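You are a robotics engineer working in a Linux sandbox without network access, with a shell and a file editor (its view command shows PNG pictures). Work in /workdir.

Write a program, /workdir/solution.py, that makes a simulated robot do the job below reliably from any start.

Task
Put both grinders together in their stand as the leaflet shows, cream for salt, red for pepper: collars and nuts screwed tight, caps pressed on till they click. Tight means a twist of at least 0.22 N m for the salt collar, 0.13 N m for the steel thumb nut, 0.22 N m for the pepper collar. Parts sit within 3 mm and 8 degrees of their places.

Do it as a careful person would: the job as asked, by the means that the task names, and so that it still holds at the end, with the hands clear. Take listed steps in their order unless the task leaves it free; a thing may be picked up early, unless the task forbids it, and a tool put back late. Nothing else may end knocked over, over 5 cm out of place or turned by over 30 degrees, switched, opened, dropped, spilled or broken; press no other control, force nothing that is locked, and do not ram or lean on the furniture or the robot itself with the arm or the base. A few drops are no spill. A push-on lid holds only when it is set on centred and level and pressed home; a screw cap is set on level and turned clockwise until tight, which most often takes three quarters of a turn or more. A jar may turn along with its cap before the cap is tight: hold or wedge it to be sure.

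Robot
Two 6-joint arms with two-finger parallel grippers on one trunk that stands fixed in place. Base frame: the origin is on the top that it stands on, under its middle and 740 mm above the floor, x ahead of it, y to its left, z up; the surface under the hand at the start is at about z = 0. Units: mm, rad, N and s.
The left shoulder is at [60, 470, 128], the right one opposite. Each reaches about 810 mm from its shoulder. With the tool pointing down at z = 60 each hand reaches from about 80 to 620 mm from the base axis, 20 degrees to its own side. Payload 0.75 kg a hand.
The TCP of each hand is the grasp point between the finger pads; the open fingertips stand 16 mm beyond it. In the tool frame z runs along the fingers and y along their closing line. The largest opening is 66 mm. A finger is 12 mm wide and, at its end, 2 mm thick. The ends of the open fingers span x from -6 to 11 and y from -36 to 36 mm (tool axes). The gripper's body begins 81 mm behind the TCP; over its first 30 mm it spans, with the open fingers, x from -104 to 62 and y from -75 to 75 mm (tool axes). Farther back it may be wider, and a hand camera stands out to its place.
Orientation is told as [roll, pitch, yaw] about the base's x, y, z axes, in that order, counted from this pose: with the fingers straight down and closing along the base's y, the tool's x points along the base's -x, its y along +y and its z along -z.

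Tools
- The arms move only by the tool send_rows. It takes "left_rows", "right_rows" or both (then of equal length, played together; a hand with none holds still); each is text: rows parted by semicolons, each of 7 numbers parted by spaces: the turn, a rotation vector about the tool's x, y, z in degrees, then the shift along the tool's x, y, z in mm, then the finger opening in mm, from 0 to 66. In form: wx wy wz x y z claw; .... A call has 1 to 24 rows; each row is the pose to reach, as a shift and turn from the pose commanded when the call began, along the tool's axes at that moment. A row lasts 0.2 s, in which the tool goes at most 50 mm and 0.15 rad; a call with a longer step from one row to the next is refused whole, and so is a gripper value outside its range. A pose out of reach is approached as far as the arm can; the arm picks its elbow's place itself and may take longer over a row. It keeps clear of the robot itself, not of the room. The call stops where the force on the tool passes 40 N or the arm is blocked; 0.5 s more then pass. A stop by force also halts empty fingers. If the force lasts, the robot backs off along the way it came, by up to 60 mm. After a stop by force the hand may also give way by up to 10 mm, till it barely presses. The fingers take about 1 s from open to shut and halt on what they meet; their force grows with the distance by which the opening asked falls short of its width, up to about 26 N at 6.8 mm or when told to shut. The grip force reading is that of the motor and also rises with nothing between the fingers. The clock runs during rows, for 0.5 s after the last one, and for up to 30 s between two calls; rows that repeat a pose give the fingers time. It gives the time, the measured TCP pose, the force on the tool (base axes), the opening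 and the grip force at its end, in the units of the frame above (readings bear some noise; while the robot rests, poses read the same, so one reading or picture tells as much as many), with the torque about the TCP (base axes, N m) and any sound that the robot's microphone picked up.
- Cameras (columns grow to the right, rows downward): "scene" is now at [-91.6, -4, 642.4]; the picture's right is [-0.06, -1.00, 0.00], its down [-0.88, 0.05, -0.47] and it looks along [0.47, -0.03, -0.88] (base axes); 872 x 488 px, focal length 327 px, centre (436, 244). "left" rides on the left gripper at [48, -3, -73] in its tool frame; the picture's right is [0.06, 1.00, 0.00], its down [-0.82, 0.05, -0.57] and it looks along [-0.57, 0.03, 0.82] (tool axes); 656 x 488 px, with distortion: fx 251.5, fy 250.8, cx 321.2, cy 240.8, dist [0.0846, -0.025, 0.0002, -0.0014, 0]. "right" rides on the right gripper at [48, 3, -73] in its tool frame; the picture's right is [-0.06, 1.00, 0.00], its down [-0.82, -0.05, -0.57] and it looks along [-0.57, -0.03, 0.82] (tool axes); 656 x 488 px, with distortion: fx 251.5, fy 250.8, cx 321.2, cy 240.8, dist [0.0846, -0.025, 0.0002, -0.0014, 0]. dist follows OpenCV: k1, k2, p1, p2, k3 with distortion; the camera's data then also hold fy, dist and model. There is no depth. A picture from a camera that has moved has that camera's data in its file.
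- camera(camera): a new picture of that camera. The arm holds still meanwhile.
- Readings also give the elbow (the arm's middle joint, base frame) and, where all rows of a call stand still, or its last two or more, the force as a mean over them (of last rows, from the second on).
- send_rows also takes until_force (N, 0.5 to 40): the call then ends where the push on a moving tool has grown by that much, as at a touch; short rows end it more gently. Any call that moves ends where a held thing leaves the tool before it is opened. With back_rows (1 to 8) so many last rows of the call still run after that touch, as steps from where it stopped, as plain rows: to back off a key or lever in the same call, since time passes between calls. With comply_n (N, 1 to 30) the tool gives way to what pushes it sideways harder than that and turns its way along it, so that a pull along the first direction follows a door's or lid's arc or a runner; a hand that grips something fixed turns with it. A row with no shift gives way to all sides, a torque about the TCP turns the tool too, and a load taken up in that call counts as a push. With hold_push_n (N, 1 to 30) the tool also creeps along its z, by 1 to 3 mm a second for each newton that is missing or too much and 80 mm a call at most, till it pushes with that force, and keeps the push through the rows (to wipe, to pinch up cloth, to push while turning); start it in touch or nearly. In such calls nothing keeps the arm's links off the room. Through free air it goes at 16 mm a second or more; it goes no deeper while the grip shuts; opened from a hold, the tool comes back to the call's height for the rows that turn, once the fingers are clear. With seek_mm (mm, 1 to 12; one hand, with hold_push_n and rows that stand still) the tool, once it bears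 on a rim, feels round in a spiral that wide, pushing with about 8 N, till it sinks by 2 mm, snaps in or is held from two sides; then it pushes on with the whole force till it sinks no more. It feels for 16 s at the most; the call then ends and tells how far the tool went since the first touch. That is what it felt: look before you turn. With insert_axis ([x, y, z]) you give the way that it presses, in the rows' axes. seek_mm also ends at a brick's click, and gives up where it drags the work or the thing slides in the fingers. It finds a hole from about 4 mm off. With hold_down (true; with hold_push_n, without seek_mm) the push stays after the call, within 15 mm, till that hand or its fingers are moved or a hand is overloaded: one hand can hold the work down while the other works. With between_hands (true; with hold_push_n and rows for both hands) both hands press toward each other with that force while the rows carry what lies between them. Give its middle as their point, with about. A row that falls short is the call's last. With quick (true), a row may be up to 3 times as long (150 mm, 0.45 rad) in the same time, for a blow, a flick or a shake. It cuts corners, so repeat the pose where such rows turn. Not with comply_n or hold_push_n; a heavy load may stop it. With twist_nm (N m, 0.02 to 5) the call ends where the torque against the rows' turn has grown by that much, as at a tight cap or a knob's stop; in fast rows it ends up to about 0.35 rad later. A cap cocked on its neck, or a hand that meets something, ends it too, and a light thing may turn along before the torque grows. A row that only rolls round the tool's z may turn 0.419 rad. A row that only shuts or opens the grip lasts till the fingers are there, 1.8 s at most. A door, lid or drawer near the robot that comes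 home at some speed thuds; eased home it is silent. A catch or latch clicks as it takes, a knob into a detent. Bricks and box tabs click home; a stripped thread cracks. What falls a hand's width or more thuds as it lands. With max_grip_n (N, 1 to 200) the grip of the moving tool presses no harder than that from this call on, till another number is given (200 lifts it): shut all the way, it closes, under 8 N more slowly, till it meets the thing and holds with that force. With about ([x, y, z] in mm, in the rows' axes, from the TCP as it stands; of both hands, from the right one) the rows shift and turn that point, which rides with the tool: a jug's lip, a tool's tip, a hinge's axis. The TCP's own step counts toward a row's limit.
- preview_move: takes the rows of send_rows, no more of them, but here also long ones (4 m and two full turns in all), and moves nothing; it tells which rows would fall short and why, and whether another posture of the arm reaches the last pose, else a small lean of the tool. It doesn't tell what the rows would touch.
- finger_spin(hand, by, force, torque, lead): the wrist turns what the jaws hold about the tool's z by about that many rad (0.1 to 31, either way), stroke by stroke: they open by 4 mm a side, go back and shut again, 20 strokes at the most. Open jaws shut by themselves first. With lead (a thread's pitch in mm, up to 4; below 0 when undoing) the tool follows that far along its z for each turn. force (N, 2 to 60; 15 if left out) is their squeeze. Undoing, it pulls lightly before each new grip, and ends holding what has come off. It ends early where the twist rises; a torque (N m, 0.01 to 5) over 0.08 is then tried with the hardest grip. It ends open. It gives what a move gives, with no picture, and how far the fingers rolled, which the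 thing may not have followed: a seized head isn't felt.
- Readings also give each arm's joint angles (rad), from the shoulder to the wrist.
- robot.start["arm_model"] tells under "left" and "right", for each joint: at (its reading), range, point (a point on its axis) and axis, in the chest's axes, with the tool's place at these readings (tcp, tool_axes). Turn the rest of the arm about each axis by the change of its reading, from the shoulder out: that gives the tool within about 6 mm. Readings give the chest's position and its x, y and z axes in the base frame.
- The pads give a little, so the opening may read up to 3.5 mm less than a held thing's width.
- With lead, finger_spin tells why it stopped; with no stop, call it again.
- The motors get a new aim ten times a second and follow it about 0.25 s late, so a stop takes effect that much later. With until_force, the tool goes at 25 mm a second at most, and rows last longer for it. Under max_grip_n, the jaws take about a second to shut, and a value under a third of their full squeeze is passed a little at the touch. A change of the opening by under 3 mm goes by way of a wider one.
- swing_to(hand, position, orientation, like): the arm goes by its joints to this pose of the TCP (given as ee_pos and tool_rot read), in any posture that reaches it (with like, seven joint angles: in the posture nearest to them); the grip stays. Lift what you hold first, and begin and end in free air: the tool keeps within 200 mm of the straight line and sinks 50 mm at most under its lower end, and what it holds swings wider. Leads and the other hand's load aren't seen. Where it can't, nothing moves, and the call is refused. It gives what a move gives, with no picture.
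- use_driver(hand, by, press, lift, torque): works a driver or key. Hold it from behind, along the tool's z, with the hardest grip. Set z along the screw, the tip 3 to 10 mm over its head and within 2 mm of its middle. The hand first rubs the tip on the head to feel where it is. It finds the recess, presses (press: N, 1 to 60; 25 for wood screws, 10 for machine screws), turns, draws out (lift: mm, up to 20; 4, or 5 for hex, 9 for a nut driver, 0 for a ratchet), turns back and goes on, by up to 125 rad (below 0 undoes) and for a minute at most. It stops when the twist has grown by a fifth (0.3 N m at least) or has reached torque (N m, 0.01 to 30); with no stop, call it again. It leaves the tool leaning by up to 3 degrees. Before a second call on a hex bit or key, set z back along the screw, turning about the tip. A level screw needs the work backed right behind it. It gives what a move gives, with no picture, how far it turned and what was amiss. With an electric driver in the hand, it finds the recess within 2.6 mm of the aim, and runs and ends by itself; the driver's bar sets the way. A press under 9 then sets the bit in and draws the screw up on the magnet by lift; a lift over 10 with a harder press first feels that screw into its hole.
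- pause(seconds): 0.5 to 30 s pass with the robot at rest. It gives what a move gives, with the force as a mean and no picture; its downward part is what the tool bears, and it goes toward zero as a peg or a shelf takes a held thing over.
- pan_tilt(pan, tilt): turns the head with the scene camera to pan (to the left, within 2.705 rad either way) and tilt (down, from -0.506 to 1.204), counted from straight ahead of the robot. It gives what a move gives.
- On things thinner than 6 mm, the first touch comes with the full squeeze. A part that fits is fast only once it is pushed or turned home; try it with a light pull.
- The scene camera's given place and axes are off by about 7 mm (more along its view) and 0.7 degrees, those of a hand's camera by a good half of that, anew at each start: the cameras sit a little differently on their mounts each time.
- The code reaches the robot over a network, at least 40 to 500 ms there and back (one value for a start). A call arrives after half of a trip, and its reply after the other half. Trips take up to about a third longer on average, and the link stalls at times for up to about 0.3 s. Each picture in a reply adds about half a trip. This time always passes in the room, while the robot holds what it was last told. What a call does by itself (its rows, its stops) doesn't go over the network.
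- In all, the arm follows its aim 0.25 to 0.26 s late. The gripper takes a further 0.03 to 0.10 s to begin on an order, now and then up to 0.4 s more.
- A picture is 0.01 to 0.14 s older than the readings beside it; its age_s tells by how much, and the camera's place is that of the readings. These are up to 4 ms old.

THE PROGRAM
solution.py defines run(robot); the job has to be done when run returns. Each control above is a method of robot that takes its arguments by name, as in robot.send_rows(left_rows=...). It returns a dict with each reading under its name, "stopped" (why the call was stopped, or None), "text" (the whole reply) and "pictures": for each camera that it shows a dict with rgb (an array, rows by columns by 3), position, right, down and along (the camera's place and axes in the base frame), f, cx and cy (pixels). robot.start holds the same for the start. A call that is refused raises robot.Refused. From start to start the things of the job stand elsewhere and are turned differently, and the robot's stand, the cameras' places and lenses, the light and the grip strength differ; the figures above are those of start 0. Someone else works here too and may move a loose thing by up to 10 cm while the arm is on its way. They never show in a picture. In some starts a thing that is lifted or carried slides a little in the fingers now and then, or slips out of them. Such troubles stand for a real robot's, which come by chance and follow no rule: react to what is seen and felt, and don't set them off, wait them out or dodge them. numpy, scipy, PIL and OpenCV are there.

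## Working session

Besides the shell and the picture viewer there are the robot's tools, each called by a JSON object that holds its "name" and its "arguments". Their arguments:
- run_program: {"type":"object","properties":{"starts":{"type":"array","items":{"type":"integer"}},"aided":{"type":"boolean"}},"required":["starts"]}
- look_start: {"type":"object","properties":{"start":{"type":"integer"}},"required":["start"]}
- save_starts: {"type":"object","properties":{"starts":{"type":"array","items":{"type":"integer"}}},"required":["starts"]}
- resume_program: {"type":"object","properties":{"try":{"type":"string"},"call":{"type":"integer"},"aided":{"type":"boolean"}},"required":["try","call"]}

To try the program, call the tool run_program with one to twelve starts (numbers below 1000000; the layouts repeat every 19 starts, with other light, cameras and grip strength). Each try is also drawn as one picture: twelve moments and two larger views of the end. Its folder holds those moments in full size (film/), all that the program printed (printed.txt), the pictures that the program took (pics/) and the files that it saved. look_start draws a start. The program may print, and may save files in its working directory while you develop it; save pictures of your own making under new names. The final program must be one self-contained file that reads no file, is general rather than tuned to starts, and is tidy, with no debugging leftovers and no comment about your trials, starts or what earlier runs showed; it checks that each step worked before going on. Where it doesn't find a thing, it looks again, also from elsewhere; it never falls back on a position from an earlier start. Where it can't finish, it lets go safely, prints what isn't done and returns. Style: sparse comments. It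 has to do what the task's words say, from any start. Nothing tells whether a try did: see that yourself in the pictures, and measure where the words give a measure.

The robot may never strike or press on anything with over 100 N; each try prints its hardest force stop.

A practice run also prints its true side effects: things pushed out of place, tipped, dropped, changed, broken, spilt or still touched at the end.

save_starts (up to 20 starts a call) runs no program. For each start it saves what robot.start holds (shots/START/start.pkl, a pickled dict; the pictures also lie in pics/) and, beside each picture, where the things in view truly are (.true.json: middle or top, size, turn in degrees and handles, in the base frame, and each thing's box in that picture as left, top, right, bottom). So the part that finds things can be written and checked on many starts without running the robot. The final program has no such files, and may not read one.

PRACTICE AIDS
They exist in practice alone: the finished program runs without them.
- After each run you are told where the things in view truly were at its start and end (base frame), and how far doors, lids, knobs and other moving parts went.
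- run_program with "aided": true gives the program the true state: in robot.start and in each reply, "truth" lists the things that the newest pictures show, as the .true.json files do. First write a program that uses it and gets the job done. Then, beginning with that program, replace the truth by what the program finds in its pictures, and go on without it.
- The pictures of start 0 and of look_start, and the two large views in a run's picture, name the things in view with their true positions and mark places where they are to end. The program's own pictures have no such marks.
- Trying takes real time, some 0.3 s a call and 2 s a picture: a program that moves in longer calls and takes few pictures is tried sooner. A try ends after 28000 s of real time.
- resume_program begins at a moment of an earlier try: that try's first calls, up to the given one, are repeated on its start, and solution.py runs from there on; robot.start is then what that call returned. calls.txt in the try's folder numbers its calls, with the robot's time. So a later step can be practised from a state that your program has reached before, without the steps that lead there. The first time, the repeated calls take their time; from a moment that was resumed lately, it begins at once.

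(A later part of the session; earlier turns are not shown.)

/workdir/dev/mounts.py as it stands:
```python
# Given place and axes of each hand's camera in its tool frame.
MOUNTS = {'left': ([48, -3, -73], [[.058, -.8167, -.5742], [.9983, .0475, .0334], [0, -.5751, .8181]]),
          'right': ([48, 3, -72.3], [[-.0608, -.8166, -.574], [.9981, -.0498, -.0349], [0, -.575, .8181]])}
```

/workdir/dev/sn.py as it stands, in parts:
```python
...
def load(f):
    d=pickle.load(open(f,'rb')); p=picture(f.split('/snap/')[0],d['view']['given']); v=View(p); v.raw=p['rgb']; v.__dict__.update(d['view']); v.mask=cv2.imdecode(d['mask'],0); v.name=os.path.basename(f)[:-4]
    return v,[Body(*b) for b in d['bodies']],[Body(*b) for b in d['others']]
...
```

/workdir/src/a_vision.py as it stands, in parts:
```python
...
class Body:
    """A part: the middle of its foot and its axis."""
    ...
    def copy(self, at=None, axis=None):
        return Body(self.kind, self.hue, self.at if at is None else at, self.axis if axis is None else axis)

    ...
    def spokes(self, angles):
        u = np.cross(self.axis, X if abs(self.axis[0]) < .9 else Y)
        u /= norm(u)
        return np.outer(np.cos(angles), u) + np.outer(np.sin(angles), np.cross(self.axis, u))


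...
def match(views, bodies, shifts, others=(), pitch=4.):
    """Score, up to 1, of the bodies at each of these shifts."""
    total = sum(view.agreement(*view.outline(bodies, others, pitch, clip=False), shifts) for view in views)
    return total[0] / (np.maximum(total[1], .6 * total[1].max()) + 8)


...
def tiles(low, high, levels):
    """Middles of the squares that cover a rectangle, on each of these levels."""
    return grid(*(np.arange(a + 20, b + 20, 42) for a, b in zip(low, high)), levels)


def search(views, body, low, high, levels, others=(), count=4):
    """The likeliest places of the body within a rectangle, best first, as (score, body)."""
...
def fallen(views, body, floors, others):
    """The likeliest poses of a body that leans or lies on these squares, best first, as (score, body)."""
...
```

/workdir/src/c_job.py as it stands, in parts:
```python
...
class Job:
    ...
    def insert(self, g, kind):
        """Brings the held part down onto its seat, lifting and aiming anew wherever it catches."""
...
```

```bash
cd /workdir; for s in 80; do echo == $s; grep -v -E "preview|  go|  bear|   foot|   off|confirmed|CK|inspect|peck|measure|ADRIFT|set down|gripped [0-9]" runs/032_start$s/notes.txt | awk '$1>150 && $1<1140' | sed -e 's/array//g; s/  */ /g' | cut -c1-150; done
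```

```text
== 80
152 LAB drop salt collar [219.3 118.2 143.8]
153 SOUND ['heard: thud']
163 find collar [(0.13, ([117.0, 91.6, 3.0])), (0.1, ([270.0, 214.5, 1.9])), (0.08, ([319.4, 237.0, 2.2])), (0.06, ([201.7, 173.3, 2.7]))]
163 fallen collar [(0.77, ([217.5, 121.8, 9.9]), 4, [0.01, 0.24, 0.97]), (0.51, ([253.3, 165.1, 14.4]), 9, [-0.17, -0.16, 0.97]), (0.38, ([194.7, 44.7
196 pick salt collar [217.5 121.8 9.9] [0.1 0.3 0.7] 0.76 yaw 0.51 lean 0.24
202 LAB OK collar ax[0.4 0.1]
220 pick salt spring [ 65.4 160.6 4.0] [-0.2 -0.6 0.2] 0.62 yaw -0.00 lean 0.00
227 LAB drop salt spring [172.5 67.8 129.4]
228 SOUND ['heard: thud']
238 find spring [(0.26, ([ 85.5, 117.1, 1.7])), (0.11, ([131.4, 142.6, 2.0])), (0.08, ([172.4, 125.0, 4.6])), (0.04, ([ 84.3, 188.1, 4.5]))]
238 fallen spring [(0.62, ([190.6, 28.1, 38.9]), 32, [-0.06, -1.0, -0.07]), (0.54, ([261.5, 185.9, 13.5]), 7, [-0.49, 0.87, -0.07]), (0.52, ([150.3, 4
255 pick salt spring [190.6 28.1 38.9] [ 1.6 -6.7 -0.0] -0.94 yaw 1.52 lean 0.45
263 pick salt spring [261.5 185.9 13.5] [0.0 0.0 0.0] 0.00 yaw -1.06 lean 0.45
267 pick salt spring [150.3 47.2 7.6] [-1.7 0.0 -0.0] 0.47 yaw -1.61 lean 0.60
273 bad grip 24.80 [-0.7 -1.5 13.6]
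276 MISHAP the spring was not gripped well
281 pick salt spring [148.6 47.2 7.6] [ 3.9 0.3 -0.0] 0.45 yaw 1.53 lean 0.60
290 bad grip 24.80 [-0.2 -0.9 9.6]
293 MISHAP the spring was not gripped well
293 LAB FAIL spring
298 pick pepper ring [ 129.0 -186.6 4.0] [0.4 0.3 0.3] 0.83 yaw -0.00 lean 0.00
304 LAB drop pepper ring [ 148.8 -143.9 129.8]
306 SOUND ['heard: thud']
317 find ring [(0.83, ([ 129.2, -187.9, 3.8])), (0.19, ([ 26.7, -156.0, 4.8])), (0.07, ([ 117.4, -312.0, 2.3])), (0.07, ([ 188.6, -259.8, 2.9]))]
320 pick pepper ring [ 129.2 -187.9 4.0] [14.7 -8.4 0.0] 0.02 yaw -0.00 lean 0.00
335 find ring [(0.49, ([ 129.2, -187.9, 3.8])), (0.42, ([ 189.4, -218.1, 4.8])), (0.23, ([458.9, -67.1, 2.9])), (-0.46, ([451.1, -40.2, 5.2]))]
335 fallen ring [(0.58, ([ 451.0, -143.0, 11.5]), 3, [0.54, 0.14, 0.83]), (0.5, ([ -7.7, -355.2, 15.2]), 0, [1.0, 0.01, -0.02]), (0.5, ([ 129.6, -187.
364 pick pepper ring [ 451.0 -143.0 11.5] [12.5 -1.4 -0.0] -0.82 yaw 0.25 lean 0.18
370 pick pepper ring [ 129.6 -187.7 4.0] [13.8 -9.4 0.0] 0.02 yaw -0.00 lean 0.00
370 MISHAP the ring cannot be found within reach
379 find ring [(0.73, ([ 189.6, -218.7, 4.0])), (0.18, ([ 26.7, -156.7, 6.6])), (0.14, ([ 188.9, -188.9, 5.3])), (0.13, ([ 195.2, -247.9, 9.1]))]
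383 pick pepper ring [ 189.6 -218.7 4.0] [1.0 1.0 0.5] 0.79 yaw -0.00 lean 0.00
386 LAB OK ring ax[0.0 0.2]
401 pick pepper cone [ 89.6 -225.2 4.0] [0.1 0.6 0.1] 0.81 yaw -0.00 lean 0.00
407 LAB drop pepper cone [ 163.0 -101.4 125.9]
408 SOUND ['heard: thud']
419 find cone [(0.52, ([ 76.5, -203.2, 2.9])), (0.25, ([ 208.8, -270.4, 3.4])), (0.19, ([ 25.4, -153.5, 4.2])), (0.11, ([ 88.4, -153.1, 1.1]))]
419 fallen cone [(0.86, ([ 211.4, -136.0, 20.0]), 8, [-0.03, -0.96, -0.27]), (0.78, ([ 223.9, -134.6, 14.2]), 2, [-0.01, -0.96, -0.26]), (0.71, ([ 199
432 pick pepper cone [ 211.4 -136.0 20.0] [ 6.8 -6.3 0.0] 0.24 yaw 1.54 lean 0.45
436 pick pepper cone [ 223.9 -134.6 14.2] [-15.5 -16.5 -0.0] 0.11 yaw 1.56 lean 0.75
438 pick pepper cone [ 199.7 -137.0 12.1] [13.4 -0.1 0.0] 0.22 yaw 1.54 lean 0.45
455 find cone [(0.39, ([ 76.1, -203.5, 1.8])), (0.22, ([ 269.5, -380.3, 3.7])), (0.22, ([ 271.3, -273.8, 4.2])), (0.19, ([ 126.2, -375.4, 3.5]))]
455 fallen cone [(0.7, ([456.3, -70.4, 5.6]), 1, [0.46, 0.14, 0.88]), (0.66, ([ 115.1, -165.4, 6.5]), -2, [0.51, -0.84, 0.2]), (0.65, ([ 151.5, -175.2
476 pick pepper cone [ 115.1 -165.4 6.5] [ 0.9 2.9 -0.0] 0.45 yaw 2.12 lean 0.60
482 bad grip 25.50 [1.2 2.0 3.6]
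484 MISHAP the cone was not gripped well
487 pick pepper cone [ 116.0 -162.5 6.5] [ 3.1 -6.7 -0.0] 0.33 yaw 2.12 lean 0.75
499 find cone [(0.61, ([ 73.4, -202.0, 10.0])), (0.23, ([ 28.5, -147.7, 3.7])), (0.2, ([ 89.7, -149.2, 1.3])), (0.13, ([ 196.6, -160.8, 6.4]))]
502 pick pepper cone [ 73.4 -202.0 4.0] [-0.1 1.3 -0.0] 0.36 yaw -0.26 lean 0.00
518 find cone [(0.58, ([ 75.1, -201.9, 2.0])), (0.35, ([ 52.1, -184.2, 5.5])), (0.22, ([ 125.9, -374.7, 2.2])), (0.21, ([ 274.4, -161.8, 1.2]))]
518 fallen cone [(0.77, ([225.3, 46.6, 26.8]), 18, [0.94, -0.34, -0.01]), (0.74, ([456.7, -70.7, 4.9]), 1, [0.46, 0.15, 0.88]), (0.73, ([ 139.2, -208.
540 pick pepper cone [225.3 46.6 26.8] [13.1 6.3 -0.0] -1.03 yaw 2.80 lean 0.75
540 MISHAP the cone cannot be found within reach
540 LAB FAIL cone
552 pick salt head [249.9 161.5 4.0] [-13.2 9.4 0.0] 0.28 yaw -0.00 lean 0.00
564 find head [(0.81, ([251.8, 164.6, 4.8])), (0.13, ([139.7, 118.8, 3.5])), (0.09, ([166.2, 199.4, 3.7])), (0.06, ([191.2, 146.0, 4.9]))]
568 pick salt head [251.8 164.6 4.0] [0.3 0.1 0.5] 0.85 yaw -0.00 lean 0.00
578 LAB drop salt head [235.8 318.1 45.0]
590 find head [(0.32, ([273.9, 301.8, 6.9])), (0.2, ([263.9, 348.7, 4.7])), (0.14, ([213.1, 389.3, 4.5])), (0.11, ([146.1, 442.1, 6.8]))]
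590 fallen head [(0.42, ([270.7, 302.7, 10.4]), 9, [0.03, -0.07, 1.0]), (0.33, ([141.9, 405.1, 21.8]), -3, [-0.71, 0.71, 0.04]), (0.32, ([216.1, 377.2
602 pick salt head [270.7 302.7 4.0] [ 4.2 -2.2 -0.2] 0.24 yaw -0.79 lean 0.00
619 find head [(0.33, ([273.5, 302.0, 7.5])), (0.27, ([422.1, 115.4, 2.5])), (0.22, ([429.2, 51.9, 3.3])), (0.1, ([143.1, 436.6, 6.3]))]
619 fallen head [(0.43, ([271.2, 302.2, 9.1]), 7, [0.08, -0.02, 1.0]), (0.38, ([458.7, 34.0, 30.2]), 2, [0.06, 0.99, -0.1]), (0.38, ([433.4, 113.7, 30
652 pick salt head [271.2 302.2 4.0] [ 1.2 3.8 -0.1] 0.23 yaw 0.79 lean 0.00
656 pick salt head [458.7 34.0 30.2] [15.0 2.4 0.0] 0.11 yaw 1.51 lean 0.18
659 pick salt head [433.4 113.7 30.5] [-13.5 -11.5 -0.1] 0.09 yaw 1.43 lean 0.18
659 MISHAP the head cannot be found within reach
670 find head [(0.31, ([275.8, 301.6, 4.9])), (0.2, ([259.4, 349.0, 2.9])), (0.12, ([146.1, 442.5, 5.9])), (0.09, ([212.8, 389.9, 3.9]))]
670 fallen head [(0.44, ([271.4, 302.1, 8.4]), 6, [0.09, 0.01, 1.0]), (0.32, ([147.0, 409.6, 25.3]), 0, [-0.71, 0.71, 0.04]), (0.31, ([261.6, 396.9, 2
685 pick salt head [271.4 302.1 4.0] [ 3.3 2.6 -0.1] 0.23 yaw 0.79 lean 0.00
701 find head [(0.3, ([273.7, 303.9, 6.8])), (0.27, ([427.0, 128.2, 4.4])), (0.26, ([443.4, 96.1, 4.2])), (0.09, ([141.4, 436.0, 2.9]))]
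701 fallen head [(0.46, ([271.5, 302.4, 8.7]), 7, [0.07, -0.03, 1.0]), (0.3, ([273.7, 303.9, 6.8]), 7, [0.0, 0.0, 1.0]), (0.29, ([58.8, 84.7, 26.6]), 
734 pick salt head [271.5 302.4 4.0] [0.9 3.4 0.0] 0.23 yaw 0.79 lean 0.00
734 MISHAP the head cannot be found within reach
734 LAB FAIL head
740 pick salt washer [ 65.7 240.2 11.0] [-0.0 -0.1 -0.0] 0.47 yaw -0.00 lean 0.00
746 LAB drop salt washer [108.5 177.7 143.3]
747 SOUND ['heard: thud']
756 find washer [(0.44, ([108.8, 178.3, 3.5])), (0.3, ([ 72.3, 246.4, 5.8])), (0.26, ([ 59.8, 240.7, 9.7])), (0.16, ([ 34.8, 128.0, 4.5]))]
756 fallen washer [(0.88, ([217.5, 120.9, 8.9]), 0, [-0.02, -1.0, 0.05]), (0.56, ([266.6, 121.5, 21.9]), 13, [0.01, -1.0, 0.08]), (0.51, ([158.9, 39.3
770 pick salt washer [217.5 120.9 8.9] [0.0 0.0 0.0] -0.29 yaw 1.55 lean 0.75
779 pick salt washer [266.6 121.5 21.9] [-1.0 -4.6 -0.0] 0.34 yaw -1.56 lean 0.48
782 pick salt washer [158.9 39.3 16.3] [-0.9 4.0 0.0] 0.24 yaw -1.49 lean 0.48
800 find washer [(0.48, ([108.9, 178.4, 3.0])), (0.34, ([433.2, 144.7, 10.1])), (0.33, ([448.4, 88.2, 10.6])), (0.32, ([ 72.5, 246.4, 5.9]))]
800 fallen washer [(0.65, ([274.9, 236.3, 11.3]), 3, [0.96, -0.08, 0.28]), (0.6, ([270.4, 229.5, 13.4]), 5, [0.86, -0.49, 0.17]), (0.57, ([293.0, 159.
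823 pick salt washer [274.9 236.3 11.3] [-1.3 -0.2 -0.0] 0.30 yaw -0.08 lean 0.18
826 pick salt washer [270.4 229.5 13.4] [-0.3 -1.1 0.0] 0.41 yaw -0.52 lean 0.18
834 pick salt washer [293.0 159.6 9.9] [-5.4 13.0 0.0] 0.07 yaw 3.14 lean 0.22
834 MISHAP the washer cannot be found within reach
845 find washer [(0.4, ([ 78.0, 243.5, 2.9])), (0.38, ([ 86.5, 239.3, 9.3])), (0.32, ([ 20.1, 229.3, 5.5])), (0.31, ([ 38.7, 226.8, 10.9]))]
845 fallen washer [(0.78, ([228.1, 250.5, 10.8]), 3, [-0.84, 0.4, 0.36]), (0.76, ([145.7, 266.5, 6.8]), 1, [-0.12, 0.59, 0.8]), (0.74, ([ 17.5, 232.5,
860 pick salt washer [228.1 250.5 10.8] [13.1 1.5 0.0] 0.33 yaw 2.70 lean 0.60
868 pick salt washer [145.7 266.5 6.8] [ 11.5 -15.0 0.0] 0.19 yaw -1.37 lean 0.45
873 pick salt washer [ 17.5 232.5 2.0] [-13.1 -7.3 -0.0] -0.58 yaw -0.04 lean 0.45
889 find washer [(0.57, ([109.0, 178.5, 3.8])), (0.39, ([ 25.3, 353.7, 2.1])), (0.28, ([ 24.9, 233.7, 2.7])), (0.23, ([ 27.0, 280.3, 3.4]))]
889 fallen washer [(0.74, ([ 19.1, 234.1, 2.9]), -1, [-0.44, 0.0, 0.9]), (0.65, ([103.8, 121.8, 7.5]), -1, [-0.01, -0.99, 0.12]), (0.6, ([ 32.4, 355.2
911 pick salt washer [ 19.1 234.1 2.9] [14.2 14.1 0.1] 0.26 yaw 0.00 lean 0.46
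916 pick salt washer [103.8 121.8 7.5] [-7.3 -3.7 0.0] -0.08 yaw -1.58 lean 0.48
925 pick salt washer [ 32.4 355.2 6.7] [-2.6 -4.6 -0.0] 0.21 yaw -1.49 lean 0.55
925 MISHAP the washer cannot be found within reach
925 LAB FAIL washer
934 pick pepper nut [ 48.6 -341.1 4.0] [-2.1 0.7 0.0] 0.51 yaw 1.36 lean 0.20
954 pick pepper nut [ 233.6 -348.2 4.0] [ 0.9 0.3 -0.1] 0.72 yaw -0.00 lean 0.00
967 LAB flip
970 pick pepper nut [ 234.1 -347.8 14.2] [ 1.7 -0.5 0.3] 0.59 yaw -0.00 lean 0.60
993 pick pepper nut [ 233.6 -347.7 14.3] [-0.7 2.4 0.2] 0.53 yaw -0.81 lean 0.60
1014 pick pepper nut [ 233.3 -348.1 4.0] [1.3 1.2 0.1] 0.74 yaw -0.00 lean 0.00
1018 LAB OK nut ax[ 0.0 -0.0]
1028 LAB flip
1031 pick pepper nut [ 234.1 -348.2 14.2] [ 0.9 -0.4 0.2] 0.62 yaw -0.00 lean 0.60
1054 pick pepper nut [ 233.5 -347.7 14.3] [6.0 1.5 0.2] 0.52 yaw 0.80 lean 0.22
1077 pick pepper nut [ 234.5 -347.9 4.0] [2.8 1.9 0.1] 0.72 yaw -0.00 lean 0.00
1080 LAB OK nut ax[-0.0 -0.4]
1093 pick pepper cap [ 151.1 -267.1 4.0] [ 2.6 -2.0 0.3] 0.79 yaw -0.00 lean 0.00
1100 LAB drop pepper cap [ 178.8 -113.4 144.5]
1101 SOUND ['heard: thud']
1111 find cap [(0.15, ([ 189.3, -239.5, 4.5])), (-0.35, ([ 137.5, -126.1, 1.5])), (-0.4, ([ 262.1, -127.9, 2.8])), (-0.46, ([ 300.8, -228.4, 7.4]))]
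1111 fallen cap [(0.29, ([ 269.8, -166.3, 17.1]), -3, [-0.74, -0.66, 0.07]), (0.27, ([ 210.0, -221.5, 22.1]), 2, [-0.5, -0.87, 0.02]), (0.27, ([ 217.3
```

```bash
cd /workdir; cat dev/fl.py dev/sn.py; grep -h -B1 "slipped out" runs/02*/notes.txt | grep -E "slipped" | awk '{print $4}' | sort | uniq -c; ls runs/032_start80/snap | grep find_ | awk -F_ '{print $1,$5}' | uniq -c | tr '\n' ';'; ls runs/032_start75/snap | grep find_ | awk -F_ '{print $1,$5}' | uniq -c | tr '\n' ';';  ls runs/032_start92/snap | grep find_ | awk -F_ '{print $1,$5}' | uniq -c | tr '\n' ';'
```

```text
# offline test of fallen(): fl.py run kind first n
import sys; sys.path.insert(0,'/workdir/dev')
from sn import *
run,kind,hue,i,n=sys.argv[1:6]
L=[load(f) for f in sorted(glob.glob(f'runs/{run}/snap/*find_{kind}.pkl'))[int(i):int(i)+int(n)]]; V=[x[0] for x in L]
cx,cy,wx,wy=map(float,sys.argv[6:10]); c=np.array([cx,cy]); w=np.array([wx,wy])
t=time.time(); F=np.r_[tiles(c-125,c+125,[2]),tiles(w-82,w+82,[12]),tiles(w-40,w+40,np.arange(20,80 if kind=='seal' else 21,8))]
R=fallen(V,Body(kind,hue),F,[])
print(run,kind,f'{time.time()-t:.0f}s',[(round(float(s),2),b.middle.round(1).tolist(),b.axis.round(2).tolist(),round(float(b.bottom))) for s,b in R[:4]])
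sheet([tile(v,[R[0][1]],size=400) for v in V[:4]],f'pics/fl_{kind}.png',4,[v.name for v in V[:4]])
import sys,glob,json,os; sys.path.insert(0,'/workdir/dev'); os.chdir('/workdir')
from tv import *
_C={}
def picture(run,given):
    if run not in _C: _C[run]=[(f,json.load(open(f))) for f in sorted(glob.glob(run+'/pics/*.json')) if 'true' not in f]
    f,j=min(_C[run],key=lambda x:norm(np.array(x[1]['position'])-given[:3,3])+100*norm(np.array(x[1]['along'])-given[:3,2]))
    return dict(j,rgb=cv2.imread(f[:-5]+'.png')[...,::-1].copy())
def load(f):
    d=pickle.load(open(f,'rb')); p=picture(f.split('/snap/')[0],d['view']['given']); v=View(p); v.raw=p['rgb']; v.__dict__.update(d['view']); v.mask=cv2.imdecode(d['mask'],0); v.name=os.path.basename(f)[:-4]
    return v,[Body(*b) for b in d['bodies']],[Body(*b) for b in d['others']]
def tile(v,B,O=(),size=480,dots=True):
    uv=np.concatenate([v.project(v.outline([b],clip=False)[0]) for b in B]) if B else np.array([[150,0],[500,350]]); uv=np.clip(uv,0,[655,400])
    c=(uv.min(0)+uv.max(0))/2; w=max((uv.max(0)-uv.min(0)).max()*1.15+20,90); s=size/w
    M=np.array([[-s,0,size/2+s*c[0]],[0,-s,size/2+s*c[1]]]); im=cv2.warpAffine(v.raw,M,(size,size),flags=cv2.INTER_CUBIC)
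    im=(255*(im/255.)**.8).astype(np.uint8)
    for i,b in enumerate(B*dots):
        for u in v.project(v.outline([b],[o for o in list(B)+list(O) if o is not b],pitch=4)[0]): cv2.circle(im,tuple((M@[*u,1]).round().astype(int)),1,(0,255,0) if i==0 else (0,255,255),-1)
    return im
if __name__=='__main__':
    run=glob.glob(f'runs/{sys.argv[1]}*')[0]; F=sorted({f for p in sys.argv[2].split(',') for f in glob.glob(f'{run}/snap/*{p}*.pkl')})
    if len(sys.argv)>3: F=F[slice(*[int(x) if x else None for x in sys.argv[3].split(':')])]
    L=[load(f) for f in F[:20]]; cols=4 if len(L)<=12 else 5
    sheet([tile(*x,size=1600//cols,dots='nodots' not in sys.argv) for x in L],'pics/a.png',cols,[x[0].name for x in L]); print(len(F))
      1 collar
      3 jar
      4 nut
      1 ring
      3 seal
      4 0162.9 collar.pkl;      4 0238.0 spring.pkl;      4 0316.6 ring.pkl;      6 0335.1 ring.pkl;      4 0379.4 ring.pkl;      4 0419.1 cone.pkl;      6 0455.4 cone.pkl;      4 0498.9 cone.pkl;      6 0518.0 cone.pkl;      4 0564.3 head.pkl;      4 0590.3 head.pkl;      6 0619.4 head.pkl;      4 0669.9 head.pkl;      6 0700.6 head.pkl;      4 0756.3 washer.pkl;      6 0799.7 washer.pkl;      4 0844.8 washer.pkl;      6 0888.6 washer.pkl;      4 1110.9 cap.pkl;      6 1145.6 cap.pkl;      4 0180.3 collar.pkl;      4 0208.5 collar.pkl;      4 0289.8 spring.pkl;      4 0325.4 spring.pkl;      4 0384.5 ring.pkl;      4 0432.8 cone.pkl;      4 0525.4 head.pkl;      6 0571.9 head.pkl;      4 0628.7 head.pkl;      6 0674.2 head.pkl;      4 0760.0 washer.pkl;      6 0810.9 washer.pkl;      4 0871.4 washer.pkl;      6 0919.2 washer.pkl;      4 1050.2 nut.pkl;      4 1114.8 nut.pkl;      4 1237.9 cap.pkl;      4 0162.6 collar.pkl;      6 0217.3 collar.pkl;      4 0264.5 collar.pkl;      6 0321.5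 collar.pkl;      4 0397.8 spring.pkl;      4 0451.6 ring.pkl;      6 0495.7 ring.pkl;      4 0572.9 cone.pkl;      4 0626.1 head.pkl;      4 0694.3 washer.pkl;      4 0729.7 washer.pkl;      6 0773.5 washer.pkl;      4 0874.5 nut.pkl;      4 0916.6 nut.pkl;      6 0960.6 nut.pkl;      4 1030.4 cap.pkl;
```

```bash
cd /workdir; cat > dev/fe.py <<'E'
import sys; sys.path.insert(0,'/workdir/dev')
from sn import *
def echo(views,b):
    ring=b.copy(axis=Z).spokes(np.arange(48)*np.pi/24)
    return max(match(views,[b],ring*k*max(2*b.radius,b.height)).max() for k in (1,))
def case(run,t,kind,hue,c,w,jar=True):
    L=[load(f) for f in sorted(glob.glob(f'runs/{run}/snap/{t}*find_{kind}.pkl'))]; V=[x[0] for x in L]
    c=np.array(c,float); w=np.array(w,float); low,high=c-125,c+125
    F=np.r_[tiles(low,high,[2]),tiles(w-100,w+100,[12])]
    F=F[np.all((F[:,:2]+60>low)&(F[:,:2]-60<high),1)]
    O=[Body('well','wood',[*w,0]),Body('jar','salt',[*w,12])]
    t0=time.time(); S=search(V,Body(kind,hue),low,high,[2,12],O); R=fallen(V,Body(kind,hue),F,O)
    print(run,t,kind,f'{time.time()-t0:.0f}s')
    for tag,Q in(('S',S[:3]),('F',R[:7])):
        for s,b in Q: print('  ',tag,f'{s:.2f} m{match(V,[b],np.zeros((1,3)))[0]:.2f} e{echo(V,b):.2f}',b.at.round().tolist(),b.axis.round(1).tolist(),round(float(b.bottom)),flush=True)
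C=[('032_start80','0238.0','spring','grey',(172,68),(201,44)),('032_start80','0419.1','cone','grey',(163,-101),(190,-59)),('032_start80','0756.3','washer','grey',(108,178),(211,45)),
('032_start75','0289.8','spring','grey',(170,51),(189,33)),('032_start75','0432.8','cone','grey',(173,-101),(191,-60)),('032_start75','0760.0','washer','grey',(165,72),(179,57)),
('032_start75','1050.2','nut','grey',(250,-344),(191,-50)),('032_start92','0572.9','cone','grey',(153,90),(189,32)),('032_start92','0694.3','washer','grey',(166,-105),(187,-73)),('032_start92','0874.5','nut','grey',(240,310),(189,32))]
for c in C[int(sys.argv[1])::2]: case(*c)
E
grep -n "a_vision\|exec\|import" dev/tv.py | head -5; (OPENBLAS_NUM_THREADS=1 timeout 200 python3 dev/fe.py 0 > /tmp/fe0 2>&1 & OPENBLAS_NUM_THREADS=1 timeout 200 python3 dev/fe.py 1 > /tmp/fe1 2>&1; wait); cat /tmp/fe0 /tmp/fe1
```

```text
1:import os; os.environ['OPENBLAS_NUM_THREADS']='1'
2:import sys,time,pickle; sys.path.insert(0,'dev'); sys.path.insert(0,'src')
3:from a_vision import *
4:from sheet import *
5:from mounts import MOUNTS
032_start80 0238.0 spring 10s
   S 0.45 m0.24 e0.06 [156.0, 84.0, 14.0] [0.0, -0.0, 1.0] 14
   S 0.39 m0.43 e0.23 [141.0, -33.0, 3.0] [0.0, -0.0, 1.0] 3
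   S 0.35 m0.39 e0.19 [147.0, 68.0, 2.0] [-0.0, 0.0, 1.0] 2
   F 0.51 m0.44 e0.27 [150.0, 47.0, 8.0] [-0.1, -1.0, -0.1] 2
   F 0.49 m0.39 e0.22 [159.0, 64.0, 8.0] [-0.9, 0.4, 0.0] 2
   F 0.48 m0.31 e0.34 [271.0, 108.0, 9.0] [0.0, 1.0, -0.0] 3
   F 0.48 m0.40 e0.40 [260.0, 110.0, 14.0] [0.0, 1.0, 0.0] 9
   F 0.46 m0.38 e0.28 [141.0, -33.0, 5.0] [0.1, 0.1, 1.0] 5
   F 0.46 m0.44 e0.38 [140.0, -21.0, 5.0] [0.4, 0.0, 0.9] 2
   F 0.46 m0.27 e0.25 [149.0, 46.0, 8.0] [0.4, 0.9, -0.1] 2
032_start80 0756.3 washer 11s
   S 0.70 m0.80 e0.15 [102.0, 200.0, 13.0] [0.0, 0.0, 1.0] 13
   S 0.60 m0.63 e-0.02 [140.0, 160.0, 12.0] [-0.0, 0.0, 1.0] 12
   S 0.44 m0.33 e0.07 [109.0, 178.0, 2.0] [-0.0, -0.0, 1.0] 2
   F 0.70 m0.79 e0.15 [102.0, 200.0, 13.0] [0.1, 0.1, 1.0] 12
   F 0.65 m0.55 e0.56 [148.0, 59.0, 12.0] [1.0, 0.0, 0.2] 4
   F 0.62 m0.63 e-0.02 [140.0, 160.0, 12.0] [-0.1, 0.0, 1.0] 11
   F 0.55 m0.43 e0.62 [268.0, 121.0, 21.0] [0.0, -1.0, 0.1] 12
   F 0.49 m0.43 e0.22 [160.0, 39.0, 14.0] [0.1, -0.9, 0.4] 6
   F 0.46 m0.44 e0.43 [179.0, 120.0, 13.0] [-0.1, -1.0, 0.3] 4
   F 0.45 m0.22 e0.31 [160.0, 57.0, 6.0] [0.2, -0.5, 0.8] 1
032_start75 0432.8 cone 9s
   S 0.80 m0.84 e0.15 [172.0, -100.0, 12.0] [-0.0, 0.0, 1.0] 12
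   S 0.52 m0.56 e0.07 [134.0, -190.0, 3.0] [-0.0, 0.0, 1.0] 3
   S 0.40 m0.29 e0.25 [124.0, -38.0, 1.0] [-0.0, 0.0, 1.0] 1
   F 0.80 m0.84 e0.15 [172.0, -100.0, 12.0] [0.0, 0.0, 1.0] 12
   F 0.74 m0.66 e0.58 [53.0, -161.0, 9.0] [-0.0, 1.0, -0.0] 0
   F 0.70 m0.60 e0.56 [253.0, -128.0, 8.0] [0.0, -1.0, 0.0] -1
   F 0.69 m0.61 e0.69 [128.0, -132.0, 4.0] [0.0, -1.0, 0.0] -4
   F 0.66 m0.56 e0.57 [103.0, -159.0, 9.0] [-0.0, 1.0, -0.0] 0
   F 0.66 m0.56 e0.52 [260.0, -130.0, 18.0] [0.0, -1.0, 0.0] 9
   F 0.66 m0.66 e0.70 [143.0, -160.0, 10.0] [-0.0, 0.9, -0.4] -3
032_start75 1050.2 nut 6s
   S 0.32 m0.41 e0.05 [226.0, -326.0, 12.0] [0.0, 0.0, 1.0] 12
   S 0.30 m0.33 e0.17 [147.0, -344.0, 11.0] [0.0, 0.0, 1.0] 11
   S 0.27 m0.29 e0.16 [161.0, -344.0, 10.0] [0.0, 0.0, 1.0] 10
   F 0.54 m0.56 e0.29 [156.0, -371.0, 8.0] [-0.0, 1.0, 0.0] -3
   F 0.51 m0.45 e0.41 [303.0, -240.0, 16.0] [-1.0, 0.1, -0.2] 4
   F 0.49 m0.40 e0.43 [268.0, -380.0, 11.0] [0.0, -1.0, 0.1] 1
   F 0.44 m0.31 e0.09 [172.0, -343.0, 13.0] [1.0, -0.1, 0.1] 3
   F 0.44 m0.34 e0.07 [219.0, -320.0, 13.0] [0.2, -1.0, 0.0] 3
   F 0.43 m0.38 e0.17 [154.0, -325.0, 12.0] [0.0, -1.0, 0.2] 1
   F 0.42 m0.40 e0.34 [180.0, -398.0, 13.0] [0.1, 1.0, -0.1] 1
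032_start92 0694.3 washer 12s
   S 0.54 m0.63 e0.03 [133.0, -184.0, 12.0] [0.0, 0.0, 1.0] 12
   S 0.51 m0.51 e0.10 [106.0, -224.0, 14.0] [-0.0, -0.0, 1.0] 14
   S 0.48 m0.36 e0.14 [137.0, -91.0, 10.0] [0.0, 0.0, 1.0] 10
   F 0.79 m0.69 e0.57 [129.0, 12.0, 11.0] [1.0, -0.0, 0.3] 3
   F 0.63 m0.55 e0.53 [117.0, -135.0, 13.0] [0.0, -0.9, 0.3] 5
   F 0.61 m0.54 e0.51 [63.0, -136.0, 14.0] [0.0, -0.9, 0.3] 5
   F 0.61 m0.52 e0.53 [258.0, -135.0, 7.0] [0.0, -0.9, 0.3] -1
   F 0.60 m0.47 e0.48 [227.0, -135.0, 7.0] [0.0, -0.9, 0.3] -1
   F 0.58 m0.52 e0.52 [258.0, -132.0, 14.0] [0.0, -0.9, 0.4] 6
   F 0.55 m0.63 e0.05 [133.0, -185.0, 13.0] [-0.0, 0.2, 1.0] 10
032_start80 0419.1 cone 7s
   S 0.54 m0.63 e-0.02 [128.0, -188.0, 4.0] [-0.0, -0.0, 1.0] 4
   S 0.52 m0.52 e0.04 [77.0, -203.0, 2.0] [-0.0, -0.0, 1.0] 2
   S 0.40 m0.38 e0.22 [161.0, -77.0, 1.0] [0.0, 0.0, 1.0] 1
   F 0.63 m0.49 e0.37 [256.0, 46.0, 20.0] [-0.9, 0.4, -0.0] 11
   F 0.63 m0.60 e0.40 [246.0, -232.0, 12.0] [0.0, 1.0, -0.0] 3
   F 0.63 m0.49 e0.33 [226.0, 47.0, 22.0] [0.9, -0.4, -0.0] 13
   F 0.62 m0.53 e0.02 [128.0, -188.0, 10.0] [0.5, 0.9, -0.1] 0
   F 0.61 m0.63 e0.58 [229.0, -185.0, 9.0] [-0.5, 0.9, -0.1] -1
   F 0.59 m0.59 e0.07 [128.0, -188.0, 10.0] [-0.8, 0.6, -0.2] -1
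   F 0.58 m0.45 e0.30 [156.0, -86.0, 12.0] [0.5, 0.9, 0.1] 3
032_start75 0289.8 spring 11s
   S 0.64 m0.59 e0.12 [161.0, 60.0, 12.0] [-0.0, 0.0, 1.0] 12
   S 0.37 m0.35 e0.23 [141.0, 34.0, 3.0] [0.0, -0.0, 1.0] 3
   S 0.37 m0.44 e0.27 [140.0, -51.0, 1.0] [-0.0, -0.0, 1.0] 1
   F 0.66 m0.59 e0.12 [161.0, 60.0, 13.0] [-0.0, 0.0, 1.0] 12
   F 0.57 m0.27 e0.24 [42.0, -0.0, 8.0] [1.0, 0.1, -0.1] 1
   F 0.53 m0.42 e0.14 [143.0, 20.0, 7.0] [-0.3, 0.9, -0.0] 2
   F 0.52 m0.34 e0.15 [122.0, 156.0, 4.0] [-0.9, 0.4, -0.1] -2
   F 0.51 m0.36 e0.33 [239.0, 95.0, 15.0] [0.1, 1.0, 0.0] 10
   F 0.50 m0.51 e0.18 [121.0, 153.0, 6.0] [-1.0, 0.1, -0.2] -1
   F 0.49 m0.37 e0.32 [137.0, 0.0, 16.0] [-0.0, 1.0, -0.0] 10
032_start75 0760.0 washer 13s
   S 0.51 m0.61 e0.04 [145.0, 157.0, 13.0] [-0.0, -0.0, 1.0] 13
   S 0.41 m0.30 e0.18 [138.0, -33.0, 10.0] [0.0, 0.0, 1.0] 10
   S 0.27 m0.24 e0.11 [149.0, 81.0, 13.0] [0.0, -0.0, 1.0] 13
   F 0.68 m0.64 e0.66 [248.0, 117.0, 8.0] [-0.1, -1.0, 0.0] -1
   F 0.66 m0.62 e0.63 [274.0, 116.0, 7.0] [0.0, -1.0, 0.1] -2
   F 0.58 m0.57 e0.16 [222.0, 122.0, 12.0] [0.6, 0.7, 0.4] 4
   F 0.55 m0.46 e0.36 [238.0, 113.0, 16.0] [0.1, 0.9, 0.4] 8
   F 0.55 m0.60 e0.19 [220.0, 127.0, 5.0] [0.8, 0.5, 0.4] -3
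   F 0.52 m0.41 e0.17 [129.0, 43.0, 14.0] [0.2, -0.9, 0.4] 6
   F 0.51 m0.60 e0.04 [145.0, 157.0, 13.0] [0.0, -0.1, 1.0] 12
032_start92 0572.9 cone 9s
   S 0.83 m0.82 e0.09 [153.0, 90.0, 0.0] [-0.0, -0.0, 1.0] 0
   S 0.46 m0.42 e0.18 [134.0, 48.0, 0.0] [0.0, -0.0, 1.0] 0
   S 0.46 m0.58 e0.03 [130.0, 152.0, 2.0] [-0.0, -0.0, 1.0] 2
   F 0.83 m0.82 e0.09 [153.0, 90.0, 0.0] [-0.0, -0.0, 1.0] 0
   F 0.76 m0.73 e0.51 [242.0, 118.0, 16.0] [0.0, 1.0, 0.0] 7
   F 0.70 m0.57 e0.57 [71.0, 94.0, 5.0] [-0.0, 1.0, -0.1] -5
   F 0.69 m0.69 e0.42 [245.0, 145.0, 12.0] [-0.0, -1.0, -0.0] 3
   F 0.69 m0.50 e0.36 [130.0, 7.0, 6.0] [1.0, -0.0, -0.0] -3
   F 0.67 m0.59 e0.60 [173.0, 97.0, 20.0] [-0.0, 1.0, -0.1] 10
   F 0.66 m0.56 e0.36 [213.0, 184.0, 11.0] [0.9, -0.5, -0.0] 2
032_start92 0874.5 nut 8s
   S 0.28 m0.29 e0.05 [242.0, 309.0, 13.0] [0.0, -0.0, 1.0] 13
   S 0.28 m0.28 e0.17 [247.0, 223.0, -1.0] [0.0, 0.0, 1.0] -1
   S 0.23 m0.31 e0.14 [152.0, 311.0, 3.0] [0.0, 0.0, 1.0] 3
   F 0.53 m0.45 e0.38 [243.0, 366.0, 9.0] [0.0, -1.0, -0.0] -2
   F 0.48 m0.31 e0.06 [244.0, 302.0, 13.0] [-0.0, 1.0, -0.0] 3
   F 0.48 m0.34 e0.37 [198.0, 366.0, 13.0] [0.0, -1.0, -0.0] 3
   F 0.47 m0.36 e0.35 [190.0, 366.0, 13.0] [0.0, -1.0, -0.0] 3
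   F 0.44 m0.37 e0.33 [241.0, 346.0, 13.0] [-0.0, 1.0, 0.0] 3
   F 0.43 m0.34 e0.31 [195.0, 345.0, 15.0] [-0.0, 1.0, 0.0] 4
   F 0.43 m0.40 e0.09 [234.0, 218.0, 11.0] [-0.5, -0.9, 0.0] 1
```

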